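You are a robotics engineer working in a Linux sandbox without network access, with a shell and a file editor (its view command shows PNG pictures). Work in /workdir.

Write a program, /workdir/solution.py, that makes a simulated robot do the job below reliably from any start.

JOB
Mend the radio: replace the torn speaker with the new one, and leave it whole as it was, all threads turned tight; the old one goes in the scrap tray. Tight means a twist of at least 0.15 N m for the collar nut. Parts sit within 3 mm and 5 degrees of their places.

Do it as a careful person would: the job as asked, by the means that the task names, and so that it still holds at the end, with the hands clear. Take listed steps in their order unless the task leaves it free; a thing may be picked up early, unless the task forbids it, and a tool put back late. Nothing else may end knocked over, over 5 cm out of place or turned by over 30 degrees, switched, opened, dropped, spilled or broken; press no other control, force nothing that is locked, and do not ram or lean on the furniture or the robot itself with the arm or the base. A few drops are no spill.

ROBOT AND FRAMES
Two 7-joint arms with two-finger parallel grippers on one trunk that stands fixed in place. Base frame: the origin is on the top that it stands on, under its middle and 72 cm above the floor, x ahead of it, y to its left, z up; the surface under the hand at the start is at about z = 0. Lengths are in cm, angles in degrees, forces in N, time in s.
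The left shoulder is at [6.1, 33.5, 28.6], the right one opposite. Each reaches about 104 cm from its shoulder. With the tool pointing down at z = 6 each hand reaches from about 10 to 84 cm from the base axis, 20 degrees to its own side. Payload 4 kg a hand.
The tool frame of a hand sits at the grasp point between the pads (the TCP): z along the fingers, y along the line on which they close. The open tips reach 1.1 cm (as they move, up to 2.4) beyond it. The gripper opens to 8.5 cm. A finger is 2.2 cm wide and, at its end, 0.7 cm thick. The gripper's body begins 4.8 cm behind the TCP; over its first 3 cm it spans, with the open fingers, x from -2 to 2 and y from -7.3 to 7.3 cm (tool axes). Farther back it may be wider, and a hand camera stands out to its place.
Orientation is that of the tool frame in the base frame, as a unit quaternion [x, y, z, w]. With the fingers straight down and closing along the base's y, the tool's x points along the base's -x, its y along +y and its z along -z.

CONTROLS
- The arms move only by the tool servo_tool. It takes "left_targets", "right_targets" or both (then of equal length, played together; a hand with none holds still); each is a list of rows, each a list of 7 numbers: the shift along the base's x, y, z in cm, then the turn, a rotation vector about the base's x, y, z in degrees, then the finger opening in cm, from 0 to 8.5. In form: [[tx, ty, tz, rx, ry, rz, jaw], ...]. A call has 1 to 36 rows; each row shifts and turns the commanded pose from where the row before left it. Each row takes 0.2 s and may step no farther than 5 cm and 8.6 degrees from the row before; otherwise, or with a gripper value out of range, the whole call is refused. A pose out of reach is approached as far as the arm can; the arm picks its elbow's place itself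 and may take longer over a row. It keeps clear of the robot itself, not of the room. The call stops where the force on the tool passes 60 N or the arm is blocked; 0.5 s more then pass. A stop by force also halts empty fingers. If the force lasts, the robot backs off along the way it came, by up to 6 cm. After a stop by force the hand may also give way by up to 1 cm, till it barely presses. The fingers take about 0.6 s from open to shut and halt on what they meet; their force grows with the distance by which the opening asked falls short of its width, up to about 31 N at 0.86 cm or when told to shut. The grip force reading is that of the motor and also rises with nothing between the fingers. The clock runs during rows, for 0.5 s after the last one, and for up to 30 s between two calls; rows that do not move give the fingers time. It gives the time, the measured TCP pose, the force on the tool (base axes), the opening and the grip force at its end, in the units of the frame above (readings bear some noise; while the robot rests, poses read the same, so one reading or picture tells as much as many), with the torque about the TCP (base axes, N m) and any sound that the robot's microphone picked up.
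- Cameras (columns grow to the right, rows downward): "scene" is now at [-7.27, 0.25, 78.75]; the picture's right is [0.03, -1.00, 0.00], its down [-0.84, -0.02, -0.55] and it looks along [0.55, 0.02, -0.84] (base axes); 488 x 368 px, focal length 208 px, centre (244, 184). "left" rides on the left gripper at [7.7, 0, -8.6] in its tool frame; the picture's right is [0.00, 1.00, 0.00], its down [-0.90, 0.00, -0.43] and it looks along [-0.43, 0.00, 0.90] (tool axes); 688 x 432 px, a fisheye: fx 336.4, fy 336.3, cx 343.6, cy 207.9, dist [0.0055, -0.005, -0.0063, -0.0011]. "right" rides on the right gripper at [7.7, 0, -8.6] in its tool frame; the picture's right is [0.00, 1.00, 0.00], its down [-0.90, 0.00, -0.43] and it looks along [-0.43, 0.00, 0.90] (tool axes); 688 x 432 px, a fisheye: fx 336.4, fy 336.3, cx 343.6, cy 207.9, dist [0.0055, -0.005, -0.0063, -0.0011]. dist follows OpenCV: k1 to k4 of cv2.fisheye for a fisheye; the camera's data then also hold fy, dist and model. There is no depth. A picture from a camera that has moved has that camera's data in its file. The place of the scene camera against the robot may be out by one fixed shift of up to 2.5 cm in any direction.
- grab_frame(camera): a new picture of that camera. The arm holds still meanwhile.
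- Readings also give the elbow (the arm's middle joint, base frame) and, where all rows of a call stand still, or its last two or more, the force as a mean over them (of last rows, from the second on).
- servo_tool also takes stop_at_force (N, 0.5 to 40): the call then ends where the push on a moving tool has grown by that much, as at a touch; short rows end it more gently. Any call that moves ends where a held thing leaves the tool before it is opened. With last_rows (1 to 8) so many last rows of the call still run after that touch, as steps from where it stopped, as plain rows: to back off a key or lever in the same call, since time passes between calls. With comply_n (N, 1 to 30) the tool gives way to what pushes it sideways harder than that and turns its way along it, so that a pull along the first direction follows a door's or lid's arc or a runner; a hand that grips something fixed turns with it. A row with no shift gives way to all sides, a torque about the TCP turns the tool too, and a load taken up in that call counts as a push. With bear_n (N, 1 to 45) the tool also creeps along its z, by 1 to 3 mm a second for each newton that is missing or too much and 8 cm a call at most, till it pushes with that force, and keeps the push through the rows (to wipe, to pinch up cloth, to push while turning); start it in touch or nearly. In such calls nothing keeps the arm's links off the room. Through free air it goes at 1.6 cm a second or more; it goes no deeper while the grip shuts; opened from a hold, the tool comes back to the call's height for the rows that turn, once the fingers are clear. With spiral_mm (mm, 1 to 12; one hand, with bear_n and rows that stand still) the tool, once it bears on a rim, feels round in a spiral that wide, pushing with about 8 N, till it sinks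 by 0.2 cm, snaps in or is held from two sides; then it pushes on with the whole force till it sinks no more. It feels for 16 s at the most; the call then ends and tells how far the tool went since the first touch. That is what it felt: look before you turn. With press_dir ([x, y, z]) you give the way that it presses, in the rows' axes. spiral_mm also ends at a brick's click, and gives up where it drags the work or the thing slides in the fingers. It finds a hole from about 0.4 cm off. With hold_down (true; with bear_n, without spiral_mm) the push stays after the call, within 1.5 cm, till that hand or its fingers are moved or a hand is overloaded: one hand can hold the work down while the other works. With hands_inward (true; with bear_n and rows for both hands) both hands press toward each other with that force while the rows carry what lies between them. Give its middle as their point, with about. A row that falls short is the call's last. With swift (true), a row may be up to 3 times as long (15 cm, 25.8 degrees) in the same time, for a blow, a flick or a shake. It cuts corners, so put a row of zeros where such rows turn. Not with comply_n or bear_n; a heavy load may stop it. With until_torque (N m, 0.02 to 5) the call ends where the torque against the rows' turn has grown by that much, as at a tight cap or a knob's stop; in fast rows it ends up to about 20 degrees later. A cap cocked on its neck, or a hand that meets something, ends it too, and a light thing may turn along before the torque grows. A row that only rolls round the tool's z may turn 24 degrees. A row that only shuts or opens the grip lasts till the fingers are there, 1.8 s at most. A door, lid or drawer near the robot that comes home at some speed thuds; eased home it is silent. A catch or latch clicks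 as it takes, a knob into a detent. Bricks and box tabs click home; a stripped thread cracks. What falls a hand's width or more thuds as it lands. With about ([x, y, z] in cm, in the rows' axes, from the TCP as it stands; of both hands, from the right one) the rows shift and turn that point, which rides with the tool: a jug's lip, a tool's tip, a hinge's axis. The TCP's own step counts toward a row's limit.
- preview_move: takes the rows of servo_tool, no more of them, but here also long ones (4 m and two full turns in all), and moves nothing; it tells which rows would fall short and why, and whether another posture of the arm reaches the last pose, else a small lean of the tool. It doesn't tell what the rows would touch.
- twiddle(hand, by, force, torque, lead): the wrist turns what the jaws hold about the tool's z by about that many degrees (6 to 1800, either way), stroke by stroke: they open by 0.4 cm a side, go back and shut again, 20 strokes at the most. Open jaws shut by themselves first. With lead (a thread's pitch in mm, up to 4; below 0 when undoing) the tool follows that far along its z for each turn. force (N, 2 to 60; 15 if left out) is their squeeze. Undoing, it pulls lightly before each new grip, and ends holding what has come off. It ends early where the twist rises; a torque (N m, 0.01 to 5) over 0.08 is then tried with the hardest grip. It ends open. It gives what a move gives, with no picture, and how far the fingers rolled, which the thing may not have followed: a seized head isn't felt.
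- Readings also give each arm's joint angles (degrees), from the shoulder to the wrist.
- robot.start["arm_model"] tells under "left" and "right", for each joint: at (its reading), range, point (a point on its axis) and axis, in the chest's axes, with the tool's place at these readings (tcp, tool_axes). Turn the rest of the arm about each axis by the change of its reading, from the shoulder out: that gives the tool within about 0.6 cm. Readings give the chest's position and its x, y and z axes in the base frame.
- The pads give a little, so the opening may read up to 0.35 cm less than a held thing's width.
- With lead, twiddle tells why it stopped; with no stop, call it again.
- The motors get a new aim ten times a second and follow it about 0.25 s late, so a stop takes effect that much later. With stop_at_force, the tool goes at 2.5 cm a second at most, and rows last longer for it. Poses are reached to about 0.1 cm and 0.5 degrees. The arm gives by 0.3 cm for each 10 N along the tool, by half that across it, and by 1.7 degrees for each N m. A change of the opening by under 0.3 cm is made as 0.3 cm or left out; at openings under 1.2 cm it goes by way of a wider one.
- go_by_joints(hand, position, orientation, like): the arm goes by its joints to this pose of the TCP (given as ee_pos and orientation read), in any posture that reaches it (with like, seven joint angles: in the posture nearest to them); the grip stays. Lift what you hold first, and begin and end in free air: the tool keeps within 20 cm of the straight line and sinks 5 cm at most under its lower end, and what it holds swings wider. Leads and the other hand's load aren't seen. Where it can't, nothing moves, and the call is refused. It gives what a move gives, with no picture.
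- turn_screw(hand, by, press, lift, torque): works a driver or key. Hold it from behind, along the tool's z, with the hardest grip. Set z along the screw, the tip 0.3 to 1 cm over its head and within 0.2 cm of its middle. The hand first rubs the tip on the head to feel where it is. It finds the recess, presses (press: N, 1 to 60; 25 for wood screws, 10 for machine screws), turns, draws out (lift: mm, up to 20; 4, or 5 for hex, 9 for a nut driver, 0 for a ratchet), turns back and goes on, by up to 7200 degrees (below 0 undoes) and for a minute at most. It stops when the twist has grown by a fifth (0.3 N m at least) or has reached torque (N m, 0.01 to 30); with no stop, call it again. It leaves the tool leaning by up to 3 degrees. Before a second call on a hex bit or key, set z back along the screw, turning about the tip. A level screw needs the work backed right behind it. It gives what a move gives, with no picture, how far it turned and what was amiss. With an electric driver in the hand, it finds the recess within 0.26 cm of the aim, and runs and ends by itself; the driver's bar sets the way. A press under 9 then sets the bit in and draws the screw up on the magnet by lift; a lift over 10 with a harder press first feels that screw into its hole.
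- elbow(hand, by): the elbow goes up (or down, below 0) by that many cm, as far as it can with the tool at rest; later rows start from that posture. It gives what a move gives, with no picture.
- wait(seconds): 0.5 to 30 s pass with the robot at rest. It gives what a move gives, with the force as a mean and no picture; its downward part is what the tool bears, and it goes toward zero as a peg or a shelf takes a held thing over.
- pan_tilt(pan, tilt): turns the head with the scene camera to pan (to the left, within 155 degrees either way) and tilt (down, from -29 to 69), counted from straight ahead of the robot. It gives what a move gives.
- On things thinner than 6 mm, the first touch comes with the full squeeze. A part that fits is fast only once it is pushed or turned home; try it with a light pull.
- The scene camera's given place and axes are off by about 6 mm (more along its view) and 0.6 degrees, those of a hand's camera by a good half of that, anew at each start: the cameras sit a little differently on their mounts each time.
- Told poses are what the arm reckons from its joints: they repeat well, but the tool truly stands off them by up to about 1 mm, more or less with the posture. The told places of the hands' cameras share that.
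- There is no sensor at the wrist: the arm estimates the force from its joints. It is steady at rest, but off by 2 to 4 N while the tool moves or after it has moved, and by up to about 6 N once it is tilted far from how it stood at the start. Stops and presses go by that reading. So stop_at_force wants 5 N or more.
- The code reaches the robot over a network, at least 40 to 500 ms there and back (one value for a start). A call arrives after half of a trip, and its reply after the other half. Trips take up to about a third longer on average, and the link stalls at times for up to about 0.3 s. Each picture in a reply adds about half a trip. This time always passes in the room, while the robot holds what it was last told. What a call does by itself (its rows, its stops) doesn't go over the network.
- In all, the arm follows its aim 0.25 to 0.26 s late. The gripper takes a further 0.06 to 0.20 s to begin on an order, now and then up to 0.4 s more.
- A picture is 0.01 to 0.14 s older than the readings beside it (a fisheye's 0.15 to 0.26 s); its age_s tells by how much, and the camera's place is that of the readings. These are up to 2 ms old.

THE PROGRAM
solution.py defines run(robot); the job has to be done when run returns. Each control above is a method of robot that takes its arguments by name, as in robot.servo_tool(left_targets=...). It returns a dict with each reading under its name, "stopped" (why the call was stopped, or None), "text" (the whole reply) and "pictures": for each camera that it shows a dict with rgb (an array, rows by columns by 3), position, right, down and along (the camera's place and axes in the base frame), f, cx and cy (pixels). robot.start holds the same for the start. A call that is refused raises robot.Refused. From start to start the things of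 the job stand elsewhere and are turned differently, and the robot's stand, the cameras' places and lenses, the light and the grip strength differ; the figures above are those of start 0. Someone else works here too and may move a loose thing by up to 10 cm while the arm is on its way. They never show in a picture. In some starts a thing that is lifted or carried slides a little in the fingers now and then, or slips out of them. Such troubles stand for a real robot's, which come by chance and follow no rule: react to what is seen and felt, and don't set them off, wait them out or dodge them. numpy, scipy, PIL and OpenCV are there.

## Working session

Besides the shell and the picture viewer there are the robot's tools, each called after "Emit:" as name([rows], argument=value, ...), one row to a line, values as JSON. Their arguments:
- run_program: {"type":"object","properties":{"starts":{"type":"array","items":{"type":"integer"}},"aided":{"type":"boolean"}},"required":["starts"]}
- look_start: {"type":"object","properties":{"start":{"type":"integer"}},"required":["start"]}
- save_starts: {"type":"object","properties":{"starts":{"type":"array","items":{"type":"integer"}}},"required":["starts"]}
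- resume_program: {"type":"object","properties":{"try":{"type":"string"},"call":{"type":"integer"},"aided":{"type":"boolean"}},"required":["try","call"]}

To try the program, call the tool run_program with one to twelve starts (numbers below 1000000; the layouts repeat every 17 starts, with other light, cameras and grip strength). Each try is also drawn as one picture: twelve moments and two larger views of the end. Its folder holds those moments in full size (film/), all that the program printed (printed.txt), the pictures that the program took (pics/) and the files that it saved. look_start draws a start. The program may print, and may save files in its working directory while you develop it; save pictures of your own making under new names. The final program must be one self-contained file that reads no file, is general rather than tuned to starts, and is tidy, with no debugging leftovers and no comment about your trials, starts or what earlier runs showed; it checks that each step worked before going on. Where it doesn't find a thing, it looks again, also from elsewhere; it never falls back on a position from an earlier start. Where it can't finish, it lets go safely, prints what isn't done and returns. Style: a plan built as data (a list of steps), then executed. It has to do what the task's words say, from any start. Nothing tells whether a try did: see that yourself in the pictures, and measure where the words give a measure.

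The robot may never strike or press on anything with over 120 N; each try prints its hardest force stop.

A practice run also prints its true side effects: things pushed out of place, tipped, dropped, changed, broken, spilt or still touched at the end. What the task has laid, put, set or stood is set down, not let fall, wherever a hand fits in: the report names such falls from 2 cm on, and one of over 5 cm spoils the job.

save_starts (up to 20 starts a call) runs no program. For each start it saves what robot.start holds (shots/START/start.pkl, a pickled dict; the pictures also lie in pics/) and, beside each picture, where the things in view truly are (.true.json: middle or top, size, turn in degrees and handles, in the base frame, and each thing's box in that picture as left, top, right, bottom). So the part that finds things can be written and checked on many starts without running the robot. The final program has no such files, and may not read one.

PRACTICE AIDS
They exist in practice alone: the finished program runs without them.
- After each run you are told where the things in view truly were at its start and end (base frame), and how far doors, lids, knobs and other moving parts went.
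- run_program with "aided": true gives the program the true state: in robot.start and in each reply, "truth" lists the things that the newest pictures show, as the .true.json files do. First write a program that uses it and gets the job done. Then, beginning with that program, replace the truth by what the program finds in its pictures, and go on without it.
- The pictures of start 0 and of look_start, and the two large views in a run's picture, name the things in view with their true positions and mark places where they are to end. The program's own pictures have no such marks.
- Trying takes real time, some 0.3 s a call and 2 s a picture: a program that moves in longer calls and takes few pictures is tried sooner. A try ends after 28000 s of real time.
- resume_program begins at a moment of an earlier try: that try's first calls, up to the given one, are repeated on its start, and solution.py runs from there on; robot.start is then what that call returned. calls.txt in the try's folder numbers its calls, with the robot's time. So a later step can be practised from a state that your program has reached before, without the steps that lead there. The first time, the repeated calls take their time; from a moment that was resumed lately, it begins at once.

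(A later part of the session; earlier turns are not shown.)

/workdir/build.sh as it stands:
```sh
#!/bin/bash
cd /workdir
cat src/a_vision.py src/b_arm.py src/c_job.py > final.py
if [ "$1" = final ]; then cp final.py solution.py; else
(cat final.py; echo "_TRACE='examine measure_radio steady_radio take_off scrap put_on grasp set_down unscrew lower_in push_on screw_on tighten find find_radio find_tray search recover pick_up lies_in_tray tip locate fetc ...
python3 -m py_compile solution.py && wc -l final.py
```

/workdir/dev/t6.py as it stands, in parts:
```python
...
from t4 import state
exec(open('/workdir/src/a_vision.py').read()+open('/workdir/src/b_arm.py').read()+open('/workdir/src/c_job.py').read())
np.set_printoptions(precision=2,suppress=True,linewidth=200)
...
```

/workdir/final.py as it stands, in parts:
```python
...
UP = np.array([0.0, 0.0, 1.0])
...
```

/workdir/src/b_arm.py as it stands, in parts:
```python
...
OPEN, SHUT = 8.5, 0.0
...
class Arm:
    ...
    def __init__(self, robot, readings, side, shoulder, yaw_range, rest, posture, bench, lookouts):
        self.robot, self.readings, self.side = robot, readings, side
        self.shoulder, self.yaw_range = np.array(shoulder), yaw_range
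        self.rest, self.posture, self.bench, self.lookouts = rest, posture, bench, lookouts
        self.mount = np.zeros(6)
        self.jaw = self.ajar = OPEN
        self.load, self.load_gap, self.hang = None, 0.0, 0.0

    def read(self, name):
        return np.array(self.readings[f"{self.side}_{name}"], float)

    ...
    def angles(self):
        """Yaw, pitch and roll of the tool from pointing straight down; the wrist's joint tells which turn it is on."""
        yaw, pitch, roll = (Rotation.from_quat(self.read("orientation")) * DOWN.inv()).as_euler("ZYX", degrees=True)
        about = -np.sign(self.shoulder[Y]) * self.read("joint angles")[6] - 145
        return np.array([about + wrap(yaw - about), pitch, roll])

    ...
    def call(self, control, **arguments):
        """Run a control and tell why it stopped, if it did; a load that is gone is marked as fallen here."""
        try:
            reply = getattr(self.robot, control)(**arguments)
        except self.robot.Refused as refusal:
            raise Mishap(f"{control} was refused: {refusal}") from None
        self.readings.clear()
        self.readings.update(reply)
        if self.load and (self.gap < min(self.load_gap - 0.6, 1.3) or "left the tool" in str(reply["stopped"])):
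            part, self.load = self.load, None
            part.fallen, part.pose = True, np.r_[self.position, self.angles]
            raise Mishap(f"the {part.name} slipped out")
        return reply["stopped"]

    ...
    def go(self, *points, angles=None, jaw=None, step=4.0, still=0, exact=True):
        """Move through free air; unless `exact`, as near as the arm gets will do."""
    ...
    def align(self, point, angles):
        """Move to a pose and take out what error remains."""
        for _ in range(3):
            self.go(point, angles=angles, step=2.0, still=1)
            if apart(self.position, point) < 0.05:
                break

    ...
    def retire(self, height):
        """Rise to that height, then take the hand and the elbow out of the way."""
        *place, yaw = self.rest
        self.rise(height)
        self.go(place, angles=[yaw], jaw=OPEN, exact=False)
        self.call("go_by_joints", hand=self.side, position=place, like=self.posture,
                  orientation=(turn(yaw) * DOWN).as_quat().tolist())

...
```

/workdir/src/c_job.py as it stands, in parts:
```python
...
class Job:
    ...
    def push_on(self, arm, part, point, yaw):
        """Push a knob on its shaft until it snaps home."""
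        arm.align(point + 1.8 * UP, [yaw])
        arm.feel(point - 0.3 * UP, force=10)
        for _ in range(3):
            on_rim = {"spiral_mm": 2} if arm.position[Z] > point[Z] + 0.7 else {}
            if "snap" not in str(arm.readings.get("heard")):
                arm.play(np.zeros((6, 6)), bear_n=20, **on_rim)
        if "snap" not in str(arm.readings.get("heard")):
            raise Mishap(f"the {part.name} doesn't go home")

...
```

```bash
cd /workdir && python3 - <<'E'
def sub(a,b):
    global s
    assert s.count(a)==1,(a,s.count(a)); s=s.replace(a,b)
s=open('/workdir/src/b_arm.py').read()
sub("self.go(place, angles=[yaw], jaw=OPEN, exact=False)","self.go(place, angles=self.angles[:1], jaw=OPEN, exact=False)")
sub("        self.readings.update(reply)\n","        self.readings.update(reply)\n        self.heard += str(reply.get(\"heard\") or \"\")\n")
sub("self.load, self.load_gap, self.hang = None, 0.0, 0.0\n","self.load, self.load_gap, self.hang = None, 0.0, 0.0\n        self.heard = \"\"\n")
open('/workdir/src/b_arm.py','w').write(s)
s=open('/workdir/src/c_job.py').read()
s=s.replace('str(arm.readings.get("heard"))','arm.heard')
sub("        arm.align(point + 1.8 * UP, [yaw])\n","        arm.align(point + 1.8 * UP, [yaw])\n        arm.heard = \"\"\n")
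open('/workdir/src/c_job.py','w').write(s)
E
./build.sh dev
```

```text
1221 final.py
```

Emit:
run_program(starts=[39,41,44,46,37,42,30,31], aided=true)

```text
start 39: the program ran to its end; ended at 231 s after 104 calls; force stops 0; side effects: none; picture: runs/027_start39/film.png
truly, at the start (base frame, cm): new speaker middle [53.0, 17.0, 2.7], turned -57.0 degrees; radio front middle [42.0, 17.0, 6.5], turned -90.0 degrees; collar nut middle [39.4, 11.4, 6.8], turned -90.0 degrees; radio knob middle [39.4, 11.4, 8.6], turned -90.0 degrees; collar nut middle [44.6, 11.4, 6.8], turned -90.0 degrees; radio knob middle [44.6, 11.4, 8.6], turned -90.0 degrees; scrap tray top [46.5, -13.0, 1.6], turned -90.0 degrees; glue tube middle [63.0, 45.0, 4.2], turned -90.0 degrees; radio leaflet middle [67.5, 17.0, 13.3], turned -90.0 degrees; paste jar middle [63.0, 54.0, 3.6], turned -90.0 degrees; flux bottle middle [73.5, 42.7, 4.7], turned -90.0 degrees; scrap tray middle [46.5, -13.0, 2.6], turned -90.0 degrees; radio case middle [42.4, 17.0, 5.1], turned -90.0 degrees; supplies mat middle [68.0, 49.5, 0.6], turned -90.0 degrees; solder tube middle [73.5, 49.5, 4.7], turned -90.0 degrees; teal work mat middle [38.0, 17.0, 0.6], turned -90.0 degrees
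truly, at the end (base frame, cm): new speaker middle [53.0, 17.0, 2.7], turned -57.0 degrees; radio front middle [42.0, 17.0, 6.5], turned -90.0 degrees; collar nut middle [39.4, 11.4, 6.8], turned -90.0 degrees; radio knob middle [39.4, 11.4, 8.6], turned -90.0 degrees; collar nut middle [44.6, 11.4, 6.8], turned -90.0 degrees; radio knob middle [44.6, 11.4, 8.6], turned -90.0 degrees; scrap tray top [46.5, -13.0, 1.6], turned -90.0 degrees; scrap tray middle [46.5, -13.0, 2.6], turned -90.0 degrees; blue cloth middle [27.3, 66.9, 2.1], its own corners [[34.6, 75.7, 0.1], [23.8, 73.7, 0.1], [21.6, 57.8, 0.1], [39.1, 67.4, 1.5]], 22% lying open; glue tube middle [63.0, 45.0, 4.2], turned -90.0 degrees; paste jar middle [63.0, 54.0, 3.6], turned -90.0 degrees; radio case middle [42.4, 17.0, 5.1], turned -90.0 degrees; supplies mat middle [68.0, 49.5, 0.6], turned -90.0 degrees; teal work mat middle [38.0, 17.0, 0.6], turned -90.0 degrees; contact spray can middle [73.5, 56.3, 6.2], turned -90.0 degrees; solder tube middle [73.5, 49.5, 4.7], turned -90.0 degrees
[16@34] measure radio: the pictures of the radio disagree
[28@60] measure radio: the pictures of the radio disagree
[40@87] measure radio: the pictures of the radio disagree
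[52@113] measure radio: the pictures of the radio disagree
[64@139] measure radio: the pictures of the radio disagree
[76@165] measure radio: the pictures of the radio disagree
[88@191] measure radio: the pictures of the radio disagree
[100@217] measure radio: the pictures of the radio disagree
[104@231] Stopped: too many mishaps in one step. Not done: measure radio; look for new speaker; find tray; take off near knob; take off far knob; take off near nut; take off far nut; take off front; take off ring; scrap torn speaker; put on new speaker; put on ring; put on front; put on near nut; put on far nut; put on near knob; put on far knob; clear hands.

start 41: the program ran to its end; ended at 1246 s after 543 calls; force stops 0; side effects: none; picture: runs/027_start41/film.png
truly, at the start (base frame, cm): new speaker middle [44.5, 32.8, 2.7], turned -162.0 degrees; radio front middle [42.0, 17.0, 6.5], turned -90.0 degrees; collar nut middle [39.4, 11.4, 6.8], turned -90.0 degrees; radio knob middle [39.4, 11.4, 8.6], turned -90.0 degrees; collar nut middle [44.6, 11.4, 6.8], turned -90.0 degrees; radio knob middle [44.6, 11.4, 8.6], turned -90.0 degrees; scrap tray top [46.5, -13.0, 1.6], turned -90.0 degrees; glue tube middle [63.0, 45.0, 4.2], turned -90.0 degrees; paste jar middle [63.0, 54.0, 3.6], turned -90.0 degrees; scrap tray middle [46.5, -13.0, 2.6], turned -90.0 degrees; solder tube middle [73.5, 49.5, 4.7], turned -90.0 degrees; radio case middle [42.4, 17.0, 5.1], turned -90.0 degrees; supplies mat middle [68.0, 49.5, 0.6], turned -90.0 degrees; contact spray can middle [73.5, 56.3, 6.2], turned -90.0 degrees; flux bottle middle [73.5, 42.7, 4.7], turned -90.0 degrees; teal work mat middle [38.0, 17.0, 0.6], turned -90.0 degrees
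truly, at the end (base frame, cm): radio front middle [42.3, 16.9, 6.5], turned -90.0 degrees; collar nut middle [39.7, 11.3, 6.8], turned 46.0 degrees; radio knob middle [39.7, 11.3, 8.6], turned -90.0 degrees; collar nut middle [44.9, 11.3, 6.8], turned 47.0 degrees; radio knob middle [44.9, 11.3, 8.6], turned -91.0 degrees; torn speaker middle [46.5, -13.2, 3.1], turned -13.0 degrees; scrap tray top [46.5, -13.0, 1.6], turned -90.0 degrees; scrap tray middle [46.5, -13.0, 2.6], turned -90.0 degrees; blue cloth middle [27.3, 66.9, 2.1], its own corners [[34.6, 75.7, 0.1], [23.8, 73.7, 0.1], [21.6, 57.8, 0.1], [39.1, 67.4, 1.5]], 22% lying open; glue tube middle [63.0, 45.0, 4.2], turned -90.0 degrees; paste jar middle [63.0, 54.0, 3.6], turned -90.0 degrees; radio case middle [42.6, 16.9, 5.1], turned -90.0 degrees; supplies mat middle [68.0, 49.5, 0.6], turned -90.0 degrees; teal work mat middle [38.0, 17.0, 0.6], turned -90.0 degrees; contact spray can middle [73.5, 56.3, 6.2], turned -90.0 degrees; solder tube middle [73.5, 49.5, 4.7], turned -90.0 degrees
[235@543] scrap torn speaker: the torn speaker slipped out
[299@667] put on new speaker: the fingers missed the new speaker
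[543@1246] The radio is mended.

start 44: the program ran to its end; ended at 1104 s after 533 calls; force stops 0; side effects: none; picture: runs/027_start44/film.png
truly, at the start (base frame, cm): new speaker middle [51.0, 30.5, 2.7], turned -165.0 degrees; radio front middle [42.0, 17.0, 6.5], turned -90.0 degrees; collar nut middle [39.4, 11.4, 6.8], turned -90.0 degrees; radio knob middle [39.4, 11.4, 8.6], turned -90.0 degrees; collar nut middle [44.6, 11.4, 6.8], turned -90.0 degrees; radio knob middle [44.6, 11.4, 8.6], turned -90.0 degrees; scrap tray top [46.5, -13.0, 1.6], turned -90.0 degrees; scrap tray middle [46.5, -13.0, 2.6], turned -90.0 degrees; radio case middle [42.4, 17.0, 5.1], turned -90.0 degrees; teal work mat middle [38.0, 17.0, 0.6], turned -90.0 degrees; glue tube middle [63.0, 45.0, 4.2], turned -90.0 degrees; radio leaflet middle [67.5, 17.0, 13.3], turned -90.0 degrees; paste jar middle [63.0, 54.0, 3.6], turned -90.0 degrees
truly, at the end (base frame, cm): radio front middle [41.8, 17.3, 6.5], turned -90.0 degrees; collar nut middle [39.1, 11.7, 6.8], turned -74.0 degrees; radio knob middle [39.1, 11.7, 8.6], turned -91.0 degrees; collar nut middle [44.3, 11.7, 6.8], turned 46.0 degrees; radio knob middle [44.3, 11.7, 8.6], turned -91.0 degrees; torn speaker middle [46.4, -13.2, 3.1], turned -90.0 degrees; scrap tray top [46.5, -13.0, 1.6], turned -90.0 degrees; scrap tray middle [46.5, -13.0, 2.6], turned -90.0 degrees; blue cloth middle [27.3, 66.9, 2.1], its own corners [[34.6, 75.7, 0.1], [23.8, 73.7, 0.1], [21.6, 57.8, 0.1], [39.1, 67.4, 1.5]], 22% lying open; glue tube middle [63.0, 45.0, 4.2], turned -90.0 degrees; paste jar middle [63.0, 54.0, 3.6], turned -90.0 degrees; radio case middle [42.2, 17.3, 5.1], turned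 -91.0 degrees; supplies mat middle [68.0, 49.5, 0.6], turned -90.0 degrees; teal work mat middle [38.0, 17.0, 0.6], turned -90.0 degrees; contact spray can middle [73.5, 56.3, 6.2], turned -90.0 degrees; solder tube middle [73.5, 49.5, 4.7], turned -90.0 degrees
[279@560] put on new speaker: the new speaker doesn't come to rest in its seat
[533@1104] The radio is mended.

start 46: the program ran to its end; ended at 1064 s after 497 calls; force stops 0; side effects: none; picture: runs/027_start46/film.png
truly, at the start (base frame, cm): new speaker middle [43.8, 32.3, 2.7], turned -100.0 degrees; radio front middle [42.0, 17.0, 6.5], turned -90.0 degrees; collar nut middle [39.4, 11.4, 6.8], turned -90.0 degrees; radio knob middle [39.4, 11.4, 8.6], turned -90.0 degrees; collar nut middle [44.6, 11.4, 6.8], turned -90.0 degrees; radio knob middle [44.6, 11.4, 8.6], turned -90.0 degrees; scrap tray top [46.5, -13.0, 1.6], turned -90.0 degrees; scrap tray middle [46.5, -13.0, 2.6], turned -90.0 degrees; glue tube middle [63.0, 45.0, 4.2], turned -90.0 degrees; radio case middle [42.4, 17.0, 5.1], turned -90.0 degrees; paste jar middle [63.0, 54.0, 3.6], turned -90.0 degrees; teal work mat middle [38.0, 17.0, 0.6], turned -90.0 degrees; supplies mat middle [68.0, 49.5, 0.6], turned -90.0 degrees; flux bottle middle [73.5, 42.7, 4.7], turned -90.0 degrees; solder tube middle [73.5, 49.5, 4.7], turned -90.0 degrees; contact spray can middle [73.5, 56.3, 6.2], turned -90.0 degrees
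truly, at the end (base frame, cm): radio front middle [42.3, 16.7, 6.5], turned -90.0 degrees; collar nut middle [39.6, 11.2, 6.8], turned 45.0 degrees; radio knob middle [39.6, 11.2, 8.6], turned -90.0 degrees; collar nut middle [44.8, 11.1, 6.8], turned 47.0 degrees; radio knob middle [44.8, 11.1, 8.6], turned -91.0 degrees; torn speaker middle [46.3, -13.1, 3.1], turned -89.0 degrees; scrap tray top [46.5, -13.0, 1.6], turned -90.0 degrees; scrap tray middle [46.5, -13.0, 2.6], turned -90.0 degrees; blue cloth middle [27.3, 66.9, 2.1], its own corners [[34.6, 75.7, 0.1], [23.8, 73.7, 0.1], [21.6, 57.8, 0.1], [39.1, 67.4, 1.5]], 22% lying open; glue tube middle [63.0, 45.0, 4.2], turned -90.0 degrees; paste jar middle [63.0, 54.0, 3.6], turned -90.0 degrees; radio case middle [42.6, 16.7, 5.1], turned -90.0 degrees; supplies mat middle [68.0, 49.5, 0.6], turned -90.0 degrees; teal work mat middle [38.0, 17.0, 0.6], turned -90.0 degrees; contact spray can middle [73.5, 56.3, 6.2], turned -90.0 degrees; solder tube middle [73.5, 49.5, 4.7], turned -90.0 degrees
[497@1064] The radio is mended.

start 37: the program ran to its end; ended at 979 s after 515 calls; force stops 0; side effects: none; picture: runs/027_start37/film.png
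truly, at the start (base frame, cm): new speaker middle [43.8, 33.5, 2.7], turned 16.0 degrees; radio front middle [42.0, 17.0, 6.5], turned -90.0 degrees; collar nut middle [39.4, 11.4, 6.8], turned -90.0 degrees; radio knob middle [39.4, 11.4, 8.6], turned -90.0 degrees; collar nut middle [44.6, 11.4, 6.8], turned -90.0 degrees; radio knob middle [44.6, 11.4, 8.6], turned -90.0 degrees; scrap tray top [46.5, -13.0, 1.6], turned -90.0 degrees; radio case middle [42.4, 17.0, 5.1], turned -90.0 degrees; teal work mat middle [38.0, 17.0, 0.6], turned -90.0 degrees; glue tube middle [63.0, 45.0, 4.2], turned -90.0 degrees; scrap tray middle [46.5, -13.0, 2.6], turned -90.0 degrees; radio leaflet middle [67.5, 17.0, 13.3], turned -90.0 degrees; paste jar middle [63.0, 54.0, 3.6], turned -90.0 degrees; flux bottle middle [73.5, 42.7, 4.7], turned -90.0 degrees; supplies mat middle [68.0, 49.5, 0.6], turned -90.0 degrees; solder tube middle [73.5, 49.5, 4.7], turned -90.0 degrees
truly, at the end (base frame, cm): radio front middle [42.2, 16.8, 6.5], turned -90.0 degrees; collar nut middle [39.6, 11.3, 6.8], turned 45.0 degrees; radio knob middle [39.6, 11.3, 8.6], turned -91.0 degrees; collar nut middle [44.8, 11.3, 6.8], turned 46.0 degrees; radio knob middle [44.8, 11.3, 8.6], turned -89.0 degrees; torn speaker middle [46.3, -13.0, 3.1], turned -89.0 degrees; scrap tray top [46.5, -13.0, 1.6], turned -90.0 degrees; scrap tray middle [46.5, -13.0, 2.6], turned -90.0 degrees; blue cloth middle [27.3, 66.9, 2.1], its own corners [[34.6, 75.7, 0.1], [23.8, 73.7, 0.1], [21.6, 57.8, 0.1], [39.1, 67.4, 1.5]], 22% lying open; glue tube middle [63.0, 45.0, 4.2], turned -90.0 degrees; paste jar middle [63.0, 54.0, 3.6], turned -90.0 degrees; radio case middle [42.5, 16.9, 5.1], turned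 -90.0 degrees; supplies mat middle [68.0, 49.5, 0.6], turned -90.0 degrees; teal work mat middle [38.0, 17.0, 0.6], turned -90.0 degrees; contact spray can middle [73.5, 56.3, 6.2], turned -90.0 degrees; solder tube middle [73.5, 49.5, 4.7], turned -90.0 degrees
[290@529] put on ring: the fingers missed the ring
[515@979] The radio is mended.

start 42: the program ran to its end; ended at 1589 s after 784 calls; force stops 0; side effects: none; picture: runs/027_start42/film.png
truly, at the start (base frame, cm): new speaker middle [41.8, 31.0, 2.7], turned -151.0 degrees; radio front middle [42.0, 17.0, 6.5], turned -90.0 degrees; collar nut middle [39.4, 11.4, 6.8], turned -90.0 degrees; radio knob middle [39.4, 11.4, 8.6], turned -90.0 degrees; collar nut middle [44.6, 11.4, 6.8], turned -90.0 degrees; radio knob middle [44.6, 11.4, 8.6], turned -90.0 degrees; scrap tray top [46.5, -13.0, 1.6], turned -90.0 degrees; glue tube middle [63.0, 45.0, 4.2], turned -90.0 degrees; paste jar middle [63.0, 54.0, 3.6], turned -90.0 degrees; contact spray can middle [73.5, 56.3, 6.2], turned -90.0 degrees; solder tube middle [73.5, 49.5, 4.7], turned -90.0 degrees; supplies mat middle [68.0, 49.5, 0.6], turned -90.0 degrees; flux bottle middle [73.5, 42.7, 4.7], turned -90.0 degrees; scrap tray middle [46.5, -13.0, 2.6], turned -90.0 degrees; radio case middle [42.4, 17.0, 5.1], turned -90.0 degrees; service tray middle [62.0, 76.0, 1.5], turned -90.0 degrees
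truly, at the end (base frame, cm): radio front middle [42.2, 17.0, 6.5], turned -96.0 degrees; collar nut middle [39.0, 11.7, 6.8], turned 45.0 degrees; radio knob middle [39.0, 11.7, 8.6], turned -93.0 degrees; collar nut middle [44.2, 11.1, 6.8], turned 45.0 degrees; radio knob middle [44.2, 11.1, 8.6], turned -94.0 degrees; torn speaker middle [46.5, -13.2, 3.1], turned -91.0 degrees; scrap tray top [46.5, -13.0, 1.6], turned -90.0 degrees; scrap tray middle [46.5, -13.0, 2.6], turned -90.0 degrees; blue cloth middle [27.3, 66.9, 2.1], its own corners [[34.6, 75.7, 0.1], [23.8, 73.7, 0.1], [21.6, 57.8, 0.1], [39.1, 67.4, 1.5]], 22% lying open; glue tube middle [63.0, 45.0, 4.2], turned -90.0 degrees; paste jar middle [63.0, 54.0, 3.6], turned -90.0 degrees; radio case middle [42.5, 17.0, 5.1], turned -96.0 degrees; supplies mat middle [68.0, 49.5, 0.6], turned -90.0 degrees; teal work mat middle [38.0, 17.0, 0.6], turned -90.0 degrees; contact spray can middle [73.5, 56.3, 6.2], turned -90.0 degrees; solder tube middle [73.5, 49.5, 4.7], turned -90.0 degrees
[265@567] put on new speaker: the new speaker slipped out
[286@602] put on new speaker: the fingers ran into something at the new speaker
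[306@638] put on new speaker: the fingers ran into something at the new speaker
[326@671] put on new speaker: the fingers missed the new speaker
[348@705] put on new speaker: the fingers missed the new speaker
[433@837] put on new speaker: the fingers ran into something at the new speaker
[559@1061] put on front: the front has slid in the fingers
[576@1091] put on front: the fingers missed the front
[784@1589] The radio is mended.

start 30: the program ran to its end; ended at 1055 s after 501 calls; force stops 0; side effects: none; picture: runs/027_start30/film.png
truly, at the start (base frame, cm): new speaker middle [49.3, 35.2, 2.7], turned -4.0 degrees; radio front middle [42.0, 17.0, 6.5], turned -90.0 degrees; collar nut middle [39.4, 11.4, 6.8], turned -90.0 degrees; radio knob middle [39.4, 11.4, 8.6], turned -90.0 degrees; collar nut middle [44.6, 11.4, 6.8], turned -90.0 degrees; radio knob middle [44.6, 11.4, 8.6], turned -90.0 degrees; scrap tray top [46.5, -13.0, 1.6], turned -90.0 degrees; scrap tray middle [46.5, -13.0, 2.6], turned -90.0 degrees; radio case middle [42.4, 17.0, 5.1], turned -90.0 degrees; radio leaflet middle [66.5, 16.1, 13.3], turned -89.0 degrees; glue tube middle [63.0, 45.0, 4.2], turned -90.0 degrees; teal work mat middle [38.0, 17.0, 0.6], turned -90.0 degrees; paste jar middle [63.0, 54.0, 3.6], turned -90.0 degrees; flux bottle middle [73.5, 42.7, 4.7], turned -90.0 degrees; solder tube middle [73.5, 49.5, 4.7], turned -90.0 degrees; supplies mat middle [68.0, 49.5, 0.6], turned -90.0 degrees
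truly, at the end (base frame, cm): radio front middle [42.2, 16.9, 6.5], turned -90.0 degrees; collar nut middle [39.6, 11.2, 6.8], turned 46.0 degrees; radio knob middle [39.6, 11.2, 8.6], turned -91.0 degrees; collar nut middle [44.8, 11.2, 6.8], turned 45.0 degrees; radio knob middle [44.8, 11.2, 8.6], turned -91.0 degrees; torn speaker middle [46.5, -13.1, 3.1], turned -89.0 degrees; scrap tray top [46.5, -13.0, 1.6], turned -90.0 degrees; scrap tray middle [46.5, -13.0, 2.6], turned -90.0 degrees; blue cloth middle [27.3, 66.9, 2.1], its own corners [[34.6, 75.7, 0.1], [23.8, 73.7, 0.1], [21.6, 57.8, 0.1], [39.1, 67.4, 1.5]], 22% lying open; glue tube middle [63.0, 45.0, 4.2], turned -90.0 degrees; paste jar middle [63.0, 54.0, 3.6], turned -90.0 degrees; radio case middle [42.5, 16.8, 5.1], turned -90.0 degrees; supplies mat middle [68.0, 49.5, 0.6], turned -90.0 degrees; teal work mat middle [38.0, 17.0, 0.6], turned -90.0 degrees; contact spray can middle [73.5, 56.3, 6.2], turned -90.0 degrees; solder tube middle [73.5, 49.5, 4.7], turned -90.0 degrees
[501@1055] The radio is mended.

start 31: the program ran to its end; ended at 1166 s after 581 calls; force stops 0; side effects: none; picture: runs/027_start31/film.png
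truly, at the start (base frame, cm): new speaker middle [39.5, 36.7, 2.7], turned -78.0 degrees; radio front middle [42.0, 17.0, 6.5], turned -90.0 degrees; collar nut middle [39.4, 11.4, 6.8], turned -90.0 degrees; radio knob middle [39.4, 11.4, 8.6], turned -90.0 degrees; collar nut middle [44.6, 11.4, 6.8], turned -90.0 degrees; radio knob middle [44.6, 11.4, 8.6], turned -90.0 degrees; scrap tray top [46.5, -13.0, 1.6], turned -90.0 degrees; glue tube middle [63.0, 45.0, 4.2], turned -90.0 degrees; paste jar middle [63.0, 54.0, 3.6], turned -90.0 degrees; scrap tray middle [46.5, -13.0, 2.6], turned -90.0 degrees; radio case middle [42.4, 17.0, 5.1], turned -90.0 degrees; teal work mat middle [38.0, 17.0, 0.6], turned -90.0 degrees; radio leaflet middle [67.5, 17.0, 13.3], turned -90.0 degrees; supplies mat middle [68.0, 49.5, 0.6], turned -90.0 degrees; flux bottle middle [73.5, 42.7, 4.7], turned -90.0 degrees; solder tube middle [73.5, 49.5, 4.7], turned -90.0 degrees
truly, at the end (base frame, cm): radio front middle [42.3, 16.9, 6.5], turned -90.0 degrees; collar nut middle [39.7, 11.3, 6.8], turned 47.0 degrees; radio knob middle [39.7, 11.3, 8.6], turned -90.0 degrees; collar nut middle [44.9, 11.3, 6.8], turned 46.0 degrees; radio knob middle [44.9, 11.3, 8.6], turned -90.0 degrees; torn speaker middle [46.4, -13.0, 3.1], turned -90.0 degrees; scrap tray top [46.5, -13.0, 1.6], turned -90.0 degrees; scrap tray middle [46.5, -13.0, 2.6], turned -90.0 degrees; blue cloth middle [27.3, 66.9, 2.1], its own corners [[34.6, 75.7, 0.1], [23.8, 73.7, 0.1], [21.6, 57.8, 0.1], [39.1, 67.4, 1.5]], 22% lying open; glue tube middle [63.0, 45.0, 4.2], turned -90.0 degrees; paste jar middle [63.0, 54.0, 3.6], turned -90.0 degrees; radio case middle [42.7, 16.9, 5.1], turned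 -90.0 degrees; supplies mat middle [68.0, 49.5, 0.6], turned -90.0 degrees; teal work mat middle [38.0, 17.0, 0.6], turned -90.0 degrees; contact spray can middle [73.5, 56.3, 6.2], turned -90.0 degrees; solder tube middle [73.5, 49.5, 4.7], turned -90.0 degrees
[271@532] put on new speaker: the fingers missed the new speaker
[279@542] put on new speaker: the new speaker doesn't stand where it was
[581@1166] The radio is mended.
```

```bash
cd /workdir && ls && wc -l src/*.py && cat src/a_vision.py
```

```text
__pycache__
build.sh
dev
dump.py
e1.py
e10.py
e11.py
e12.py
e13.py
e2.py
e3.py
e4.py
e5.py
e6.py
e7.py
e8.py
e9.py
final.py
lib0.py
m1.png
m2.png
mont.py
pics
pre.py
runs
shots
solution.py
src
src_v1
src_v2
start0
vis0.py
  370 src/a_vision.py
  160 src/b_arm.py
  691 src/c_job.py
   67 src/z_dev.py
 1288 total
"""Mend the radio: take it apart, swap the torn speaker for the new one, and put it together again.

Lengths are in cm, angles in degrees. A pose is [x, y, z, yaw, pitch, roll] of the middle of a thing's top face.
"""
from functools import lru_cache

import cv2
import numpy as np
from scipy.optimize import least_squares
from scipy.spatial.transform import Rotation

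X, Y, Z, YAW, PITCH, ROLL = range(6)
UP = np.array([0.0, 0.0, 1.0])


def turn(yaw, pitch=0.0, roll=0.0):
    return Rotation.from_euler("ZYX", [yaw, pitch, roll], degrees=True)


def wrap(angle, period=360.0):
    return (angle + period / 2) % period - period / 2


def point_of(pose, local):
    return pose[:3] + turn(*pose[3:]).apply(local)


def apart(a, b):
    """The level distance between places."""
    return np.linalg.norm(np.asarray(a)[..., :2] - np.asarray(b)[..., :2], axis=-1)


def pose_along(middle, axis, height):
    """The pose of a round thing: its pitch is the lean of its axis, its yaw the way that it leans."""
    yaw, pitch = np.degrees([np.arctan2(axis[Y], axis[X]), np.arctan2(apart(axis, (0, 0)), axis[Z])])
    return np.r_[middle + axis * height / 2, yaw, pitch, 0]


def grid(centre, radius, step):
    ticks = np.arange(-radius, radius + step / 2, step)
    return np.asarray(centre)[:3] + np.stack(np.meshgrid(ticks, ticks, [0.0]), -1).reshape(-1, 3)


def cube(across, up):
    return np.mgrid[-across:across + 1, -across:across + 1, -up:up + 1].reshape(3, -1).T


# ---------------------------------------------------------------- what the things look like

def line(start, end, z=0.0, wall=0.0, count=8):
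    """Edge points as rows [place, normal, height of the wall below]; the normal points to the right of the way."""
    start, end = np.array(start, float), np.array(end, float)
    places = start + np.outer((np.arange(count) + 0.5) / count, end - start)
    dx, dy = (end - start) / np.linalg.norm(end - start)
    return np.c_[places, np.tile([z, dy, -dx, 0.0, wall], (count, 1))]


def box(x0, x1, y0, y1, z=0.0, wall=0.0, step=1.0, hollow=False):
    corners = [(x0, y0), (x1, y0), (x1, y1), (x0, y1)][::-1 if hollow else 1]
    sides = zip(corners, corners[1:] + corners[:1])
    return np.vstack([line(a, b, z, wall, max(1, int(apart(a, b) / step))) for a, b in sides])


def circle(radius, z=0.0, wall=0.0, count=32, hollow=False):
    angles = np.arange(count) * 2 * np.pi / count
    outward = np.c_[np.cos(angles), np.sin(angles), np.zeros(count)]
    return np.c_[radius * outward + z * UP, -outward if hollow else outward, np.full(count, wall)]


class Look:
    """Edges across which a mix of the log colours falls by at least `contrast`, sought on a grid that wide."""

    def __init__(self, mix, contrast, step, outline, detail=(), angular=False):
        self.mix, self.contrast, self.step, self.angular = mix, contrast, step, angular
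        self.outline = np.vstack(outline)
        self.detail = np.vstack([np.empty((0, 7)), *detail])
        self.edges = np.vstack([self.outline, self.detail])


GRILLE = [box(0.82 * i - 0.13, 0.82 * i + 0.27, 0.63, 7.98, step=1.2, hollow=True) for i in range(-5, 6)]
DIAL = box(-3.7, 3.7, -1.88, -0.52, z=1.4, step=0.7, hollow=True)
FRONT = Look((1, 0, 0), 0.15, 0.9, [box(-5.3, 5.3, -9, 9, step=0.8)], [DIAL, *GRILLE], angular=True)
CASE = Look((1, -1, 0), 0.3, 0.9, [box(-5.3, 5.3, -9, 9, wall=4.6, step=0.6)], angular=True)
TRAY = Look((1, -1, 0), 0.08, 0.9, [box(-5.45, 5.45, -5.95, 5.95)], angular=True)
KNOB = Look((0, -1, 0), 0.2, 0.2, [circle(1.09, wall=1.9), circle(0.83, hollow=True)])
NUT_TOP = Look((1, -0.7, 0), 0.1, 0.2, [circle(1.29, count=40)])
NUT_SIDE = Look((1, 0, -1), 0.2, 0.25, [circle(1.29, wall=1.2, count=40)])
RING = Look((-0.3, -0.7, 1), 0.1, 0.3, [circle(2.9, wall=1.0), circle(2.1, wall=0.5, hollow=True)])
NEW_SPEAKER = Look((-0.5, -0.5, 0), 0.15, 0.25, [circle(2.27, count=48)])
TORN_SPEAKER = Look((1, -1, 0), 0.12, 0.3, [circle(2.5, count=48)])


class Body:
    """A round part however it lies: its section as corners (radius, depth below the top), and the bounds of its tints.

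    Tints are the logs of red over green, of green over blue, and of green over the mat's green.
    Within `cap` of the axis, the top face has another tint.
    """

    def __init__(self, section, least, most, cap=0.0):
        self.least, self.most, self.cap = least, most, cap
        self.radius, self.height = np.max(section, axis=0)
        corners = np.array(section) * [1, -1]
        self.sides = list(zip(corners, np.roll(corners, -1, axis=0)))
        self.waist = UP * corners[corners[:, 0] == self.radius, 1].mean()
        self.points = np.vstack([circle(*corner, count=24)[:, :3] for start, end in self.sides
                                 for corner in np.linspace(start, end, 2 + int(apart(start, end) / 0.7))[1:]])
        solid = cv2.fillPoly(np.zeros((999, 999), np.uint8), [np.int32(100 * corners + 499)], 1)
        self.solid = cv2.erode(solid, np.ones((5, 5)))

    @lru_cache(None)
    def features(self, angle):
        """What shows from that angle off the axis, as rows [point, direction, kind].

        The kind is 0 for a point on an edge, 1 for one that has the body's tints and -1 for one that hasn't.
        """
        eye, rows = turn(0, angle).apply(UP), []
        for start, end in self.sides:
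            middle, (outward, upward) = (start + end) / 2, end - start
            if start[0] > 0:
                ring = circle(*start, count=int(50 * start[0] / self.radius))
                rows.append(np.c_[ring[:, :3], np.cross(UP, ring[:, 3:6]), ring[:, 6]])
            if middle[0] > 0 and apart(start, end) > 0.35:
                kind = -1 if middle[0] < self.cap and middle[1] == 0 else 1
                rows.append(circle(*middle, wall=kind, count=12) * [1, 1, 1, 0, 0, 0, 1])
            if abs(outward * eye[Z]) < abs(upward * eye[X]):
                grazing = np.arccos(outward * eye[Z] / (upward * eye[X]))
                outline = line(start, end, count=int(8 * apart(start, end) / self.radius))
                for side in (-1, 1):
                    plane = np.array([(np.cos(grazing), side * np.sin(grazing), 0), UP])
                    rows.append(np.c_[outline[:, :2] @ plane, outline[:, [4, 3]] * [-1, 1] @ plane, outline[:, 6]])
        rows = np.vstack(rows)
        rays = rows[:, None, :3] + np.arange(0.1, 2 * self.radius, 0.1)[:, None] * eye
        cells = np.clip(np.int32(100 * np.stack([rays[..., Z], apart(rays, (0, 0))]) + 499), 0, 998)
        return rows[~self.solid[tuple(cells)].any(1) & (abs(rows[:, 3:6] @ eye) < 0.9)]


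MAT_TINTS = (-0.28, 0.02, 0.0)
KNOB_BODY = Body([(0, 0), (0.83, 0), (1.14, 0.1), (1.14, 1.9), (0.35, 1.9), (0.35, 1), (0, 1)],
                 (-0.15, -0.2, -9), (0.2, 0.25, -0.25), cap=0.8)
NUT_BODY = Body([(0.58, 0), (1.28, 0), (1.28, 0.8), (0.95, 0.8), (0.95, 1.2), (0.58, 1.2)],
                (-0.5, 0.4, -9), (0.45, 9, 9))
RING_BODY = Body([(2.15, 0), (2.9, 0), (2.9, 1), (2.55, 1), (2.55, 0.5), (2.15, 0.5)], (-9, -9, -9), (0, -0.2, 9))
SPEAKER_BODY = Body([(0, 0), (2.27, 0), (2.5, 0), (2.5, 1), (1.3, 1.7), (1.3, 2.9), (0, 2.9)],
                    (-0.16, -0.2, -9), (0.28, 0.45, 9))


# ---------------------------------------------------------------- finding things in pictures

def sample(layer, pixels):
    layer, pixels = np.asarray(layer, np.float32), pixels.astype(np.float32)
    return np.vstack([cv2.remap(layer, pixels[i:i + 30000], None, cv2.INTER_LINEAR, borderMode=cv2.BORDER_REPLICATE)
                      for i in range(0, len(pixels), 30000)])


class View:
    """A hand camera's picture; `mount` is the shift and turn by which that camera sits off its told place."""

    FINGER_ROW = 258

    def __init__(self, picture, mount):
        self.picture = picture
        self.colours = cv2.GaussianBlur(np.log(np.asarray(picture["rgb"], np.float32) + 30), (0, 0), 0.7)
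        self.remount(mount)

    def remount(self, mount):
        told = np.array([self.picture[axis] for axis in ("right", "down", "along")], float)
        self.eye = np.array(self.picture["position"], float) + mount[:3] @ told
        self.axes = Rotation.from_rotvec(mount[3:], degrees=True).as_matrix() @ told

    def project(self, points):
        lens = self.picture
        x, y, z = np.moveaxis((points - self.eye) @ self.axes.T, -1, 0)
        radius = np.hypot(x, y) + 1e-9
        angle = np.arctan2(radius, z)
        scale = angle * np.polyval([*lens["dist"][::-1], 1], angle ** 2) / radius
        return np.stack([lens["cx"] + lens["f"] * x * scale, lens["cy"] + lens["fy"] * y * scale], -1)

    def pixels_per_cm(self, point):
        return self.picture["f"] / np.linalg.norm(point[:3] - self.eye)

    def shows(self, points):
        """Whether the points lie in the part of the picture that the fingers leave free."""
        u, v = np.moveaxis(self.project(points), -1, 0)
        return (abs(u - self.picture["cx"]) < 290) & (v > 8) & (v < self.FINGER_ROW)

    def mixed(self, mix):
        return self.colours @ np.array(mix, np.float32)

    def mask(self, body):
        """Where the picture has the body's tints; the teal mat tells the colour of the light."""
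        tints = self.mixed([[1, 0, 0], [-1, 1, 1], [0, -1, 0]])
        teal = (tints[..., 0] < -0.15) & (abs(tints[..., 1]) < 0.15)
        if teal.any():
            tints += MAT_TINTS - np.median(tints[teal], axis=0)
        return np.all((tints > body.least) & (tints < body.most), axis=-1).astype(np.uint8)

    def edges(self, edges, places, rotation):
        """Edge points and normals in the base frame; a wall that faces the camera shows its foot as the outline."""
        points = places + rotation.apply(edges[:, :3])
        normals = rotation.apply(edges[:, 3:6])
        facing = ((self.eye - points) * normals).sum(-1) > 0
        return points - (facing * edges[:, 6])[..., None] * rotation.apply(UP), normals

    def match(self, look, edges, pose, reach):
        """For each edge point: the nearest pixel on a fitting edge, the normal there, and whether there is one."""
        rotation = turn(*pose[3:])
        points, normals = self.edges(edges, pose[:3], rotation)
        pixels = self.project(points)
        along = self.project(points + 0.01 * np.cross(rotation.apply(UP), normals)) - pixels
        across = along[:, ::-1] * [-1, 1] / np.linalg.norm(along, axis=1)[:, None]
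        steps = np.arange(-reach - 2, reach + 2.01, 0.5)
        profile = sample(self.mixed(look.mix), pixels[:, None] + steps[:, None] * across[:, None])
        fall, steps = profile[:, :-6] - profile[:, 6:], steps[3:-3]
        nearest = 1 + np.argmax(fall[:, 1:-1] * (1 - 0.4 * (steps[1:-1] / reach) ** 2), axis=1)
        before, peak, after = (fall[np.arange(len(nearest)), nearest + k] for k in (-1, 0, 1))
        shift = steps[nearest] + 0.25 * np.clip((after - before) / (2 * peak - before - after + 1e-6), -1, 1)
        return pixels + shift[:, None] * across, across, (peak > look.contrast) & (peak >= np.maximum(before, after))

    def misfit(self, edges, pose, matches):
        pixels, across, found = matches
        points, _ = self.edges(edges, pose[:3], turn(*pose[3:]))
        return ((self.project(points) - pixels) * across).sum(1)[found]


def fit(view, look, pose, free, rough=False, slack=1.3):
    """Refine the `free` entries of a pose; also gives the share of its edges seen within `slack` pixels."""
    pose, free, blur = np.array(pose, float), list(free), 0.0
    reach = int(np.clip((1.3 if rough else 0.5) * look.step * view.pixels_per_cm(pose), 4, 60))
    for edges, reach in [(look.outline, reach), (look.outline, reach // 2 + 1), (look.edges, 3), (look.edges, 3)]:
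        matches = view.match(look, edges, pose, reach)
        if matches[2].sum() < 8:
            return pose, 0.0

        def misfit(values):
            pose[free] = values[1:]
            return np.r_[view.misfit(edges, pose, matches) - values[0], values[0]]

        result = least_squares(misfit, [blur, *pose[free]], loss="cauchy", f_scale=reach / 4, max_nfev=12)
        blur, pose[free] = np.clip(result.x[0], -2, 2), result.x[1:]
    groups = [group for group in (look.outline, look.detail) if len(group)]
    errors = [view.misfit(group, pose, view.match(look, group, pose, 4)) - blur for group in groups]
    return pose, min((abs(error) < slack).sum() / len(group) for error, group in zip(errors, groups))


def detect(view, look, guess, radius, yaws=(0,), free=None, keep=4):
    """Fit the look at its likeliest places within `radius` of the guess; gives each pose with the share seen."""
    places = grid(guess, radius, look.step)
    places = places[view.shows(places)]
    if not len(places):
        return []
    layer, scores = view.mixed(look.mix), []
    for yaw in yaws:
        points, normals = view.edges(look.outline[::2], places[:, None], turn(guess[YAW] + yaw, *guess[PITCH:]))
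        inside, outside = (sample(layer, view.project(points + side * 0.8 * look.step * normals)) for side in (-1, 1))
        scores.append(np.tanh((inside - outside) / (2 * look.contrast)).mean(1))
    scores, fits = np.array(scores), []
    for _ in range(keep):
        yaw, place = np.unravel_index(scores.argmax(), scores.shape)
        if scores[yaw, place] < 0.2:
            break
        start = [*places[place], guess[YAW] + yaws[yaw], *guess[PITCH:]]
        fits.append(fit(view, look, start, free or ([X, Y, YAW] if look.angular else [X, Y]), rough=True))
        alike = abs(wrap(np.array(yaws) - yaws[yaw])) < 45
        scores[np.ix_(alike, apart(places, places[place]) < 5 * look.step)] = 0
    return fits


def best(fits, least):
    """The pose of the best of the fits, if enough of its edges are seen."""
    pose, share = max(fits, key=lambda found: found[1], default=(None, 0))
    return pose if share >= least else None


def calibrate(views, pose):
    """The camera's mount and the front's pose from pictures of the front, whose height is known."""
    own_poses = [fit(view, FRONT, pose, [X, Y, Z, YAW], rough=True) for view in views]
    if min(share for _, share in own_poses) < 0.45:
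        return None
    matches = [view.match(FRONT, FRONT.edges, own, 3) for view, (own, _) in zip(views, own_poses)]
    pose = np.array(pose, float)

    def misfit(values):
        pose[[X, Y, YAW]] = values[6:9]
        for view in views:
            view.remount(values[:6])
        pixels = [view.misfit(FRONT.edges, pose, found) - values[9] for view, found in zip(views, matches)]
        return np.concatenate([*pixels, np.tile(0.5 * values[3:6], 8)])

    start = least_squares(misfit, np.r_[np.zeros(6), pose[[X, Y, YAW]], 0.0], loss="soft_l1").x
    result = least_squares(misfit, start, loss="cauchy", f_scale=0.5)
    return (result.x[:6], pose) if np.median(abs(misfit(result.x))) < 0.6 else None


def patches(view, body, places, near, keep=3):
    """Those of the places at which the picture shows a lone patch of the body's tints, the likeliest first."""
    places, found = places[view.shows(places)], []
    if not len(places):
        return found
    mask = cv2.morphologyEx(view.mask(body), cv2.MORPH_CLOSE, np.ones((3, 3)))
    _, holes, sizes, _ = cv2.connectedComponentsWithStats(1 - mask, connectivity=4)
    mask[sizes[holes, cv2.CC_STAT_AREA] < np.pi * (body.radius * view.pixels_per_cm(places.mean(0))) ** 2] = 1
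    on, around = (np.vstack([circle(body.radius * scale, count=12)[:, :3] for scale in scales])
                  for scales in ((0.3, 0.6, 0.9), (1.6, 2.1)))
    scores = np.subtract(*(sample(mask, view.project(places[:, None] + rings)).mean(1) for rings in (on, around)))
    scores = np.where(scores > 0.2, scores + 1 - apart(places, near) / 50, 0)
    while len(found) < keep and scores.max() > 0:
        found.append(places[scores.argmax()])
        scores[apart(places, found[-1]) < 2 * body.radius] = 0
    return found


def evidence(view, body):
    """Layers that tell how clearly a pixel lies on an edge of each of 8 directions, and has the body's tints or not."""
    dx, dy = (cv2.Sobel(view.colours, cv2.CV_32F, order, 1 - order, scale=1 / 8) for order in (1, 0))
    strength, mask = (dx * dx + dy * dy).mean(2) + 0.025 ** 2, view.mask(body)
    cos, sin = (dy * dy - dx * dx).mean(2) / strength, -2 * (dx * dy).mean(2) / strength
    edges = [np.maximum(0, cos * np.cos(angle) + sin * np.sin(angle)) for angle in np.arange(8) * np.pi / 4]
    return np.float32([*edges, mask, 1 - mask])


def widened(layers, pixels):
    """The evidence for a search in steps of so many pixels."""
    disc = cv2.getStructuringElement(cv2.MORPH_ELLIPSE, (2 * int(pixels / 2) + 1,) * 2)
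    layers = [*(cv2.dilate(layer, disc) for layer in layers[:8]), *layers[8:]]
    return np.array([cv2.GaussianBlur(layer, (0, 0), max(0.7, 0.45 * pixels)) for layer in layers])


def agreement(view, layers, body, middle, axis, shifts):
    """For each shift of the body: by how much the evidence speaks for it, and the share of its edges seen."""
    ray = (view.eye - middle) / np.linalg.norm(view.eye - middle)
    side = np.cross(axis, ray) / np.linalg.norm(np.cross(axis, ray))
    frame = np.array([np.cross(side, axis), side, axis])
    rows = body.features(2 * round(np.degrees(np.arccos(axis @ ray)) / 2))
    points, is_edge = middle + axis * body.height / 2 + rows[:, :3] @ frame, rows[:, 6] == 0
    pixels = view.project(points)
    direction = np.arctan2(*(view.project(points + 0.01 * rows[:, 3:6] @ frame) - pixels).T[::-1])
    layer = np.where(is_edge, np.round(8 * direction / np.pi) % 8, 8.5 - rows[:, 6] / 2).astype(int)
    weights = np.float32(is_edge / (np.bincount(layer)[layer] + 4))
    cells = np.round(pixels) @ [1, layers.shape[2]] + layer * layers[0].size
    moves = np.round(view.project(middle + shifts) - view.project(middle)) @ [1, layers.shape[2]]
    seen = layers.take(np.int32(cells) + np.int32(moves)[:, None], mode="clip")
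    return seen.sum(1) - np.where(is_edge, 0.33, 0.5).sum(), seen @ weights / weights.sum()


def fit_body(views, body, place):
    """The middle and the axis of the body near a place, and the share of its edges that the best three views show."""
    evidences, count = [evidence(view, body) for view in views], np.arange(150)
    axes = Rotation.from_euler("ZY", np.c_[2.4 * count, np.arccos(1 - (2 * count + 1) / len(count))]).apply(UP)
    guesses, shifts, step, spread = [(place, axis[None]) for axis in axes], cube(8, 4), 0.1 + 0.13 * body.radius, 0.25

    def judge(middle, axis):
        scores, shares = np.stack([agreement(view, layers, body, middle, axis, step * shifts)
                                   for view, layers in zip(views, wide)], axis=-1)
        top = scores.sum(1).argmax()
        return -scores[top].sum(), middle + step * shifts[top], axis, np.sort(shares[top])[-3:].mean()

    for level, keep in enumerate((20, 10, 8, 5, 3, 2, 1)):
        wide = [widened(layers, step * view.pixels_per_cm(place)) for view, layers in zip(views, evidences)]
        results = [min((judge(middle, axis) for axis in axes), key=lambda found: found[0]) for middle, axes in guesses]
        results, kept = sorted(results, key=lambda found: found[0]), []
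        for _, middle, axis, _ in results:
            if not any(axis @ other > np.cos(1.5 * spread) and np.linalg.norm(middle - at) < 3 * step
                       for at, other in kept):
                kept.append((middle, axis))
        kept = kept[:keep] + [(middle, -axis) for middle, axis in kept[:4] if level == 1]
        shifts, step, spread = cube(2, 2), step / 1.45, spread / 1.45
        nudges = Rotation.from_rotvec(spread * np.vstack([np.zeros(3), np.eye(3), -np.eye(3)]))
        guesses = [(middle, nudges.apply(axis)) for middle, axis in kept]
    return results[0][1:]
```

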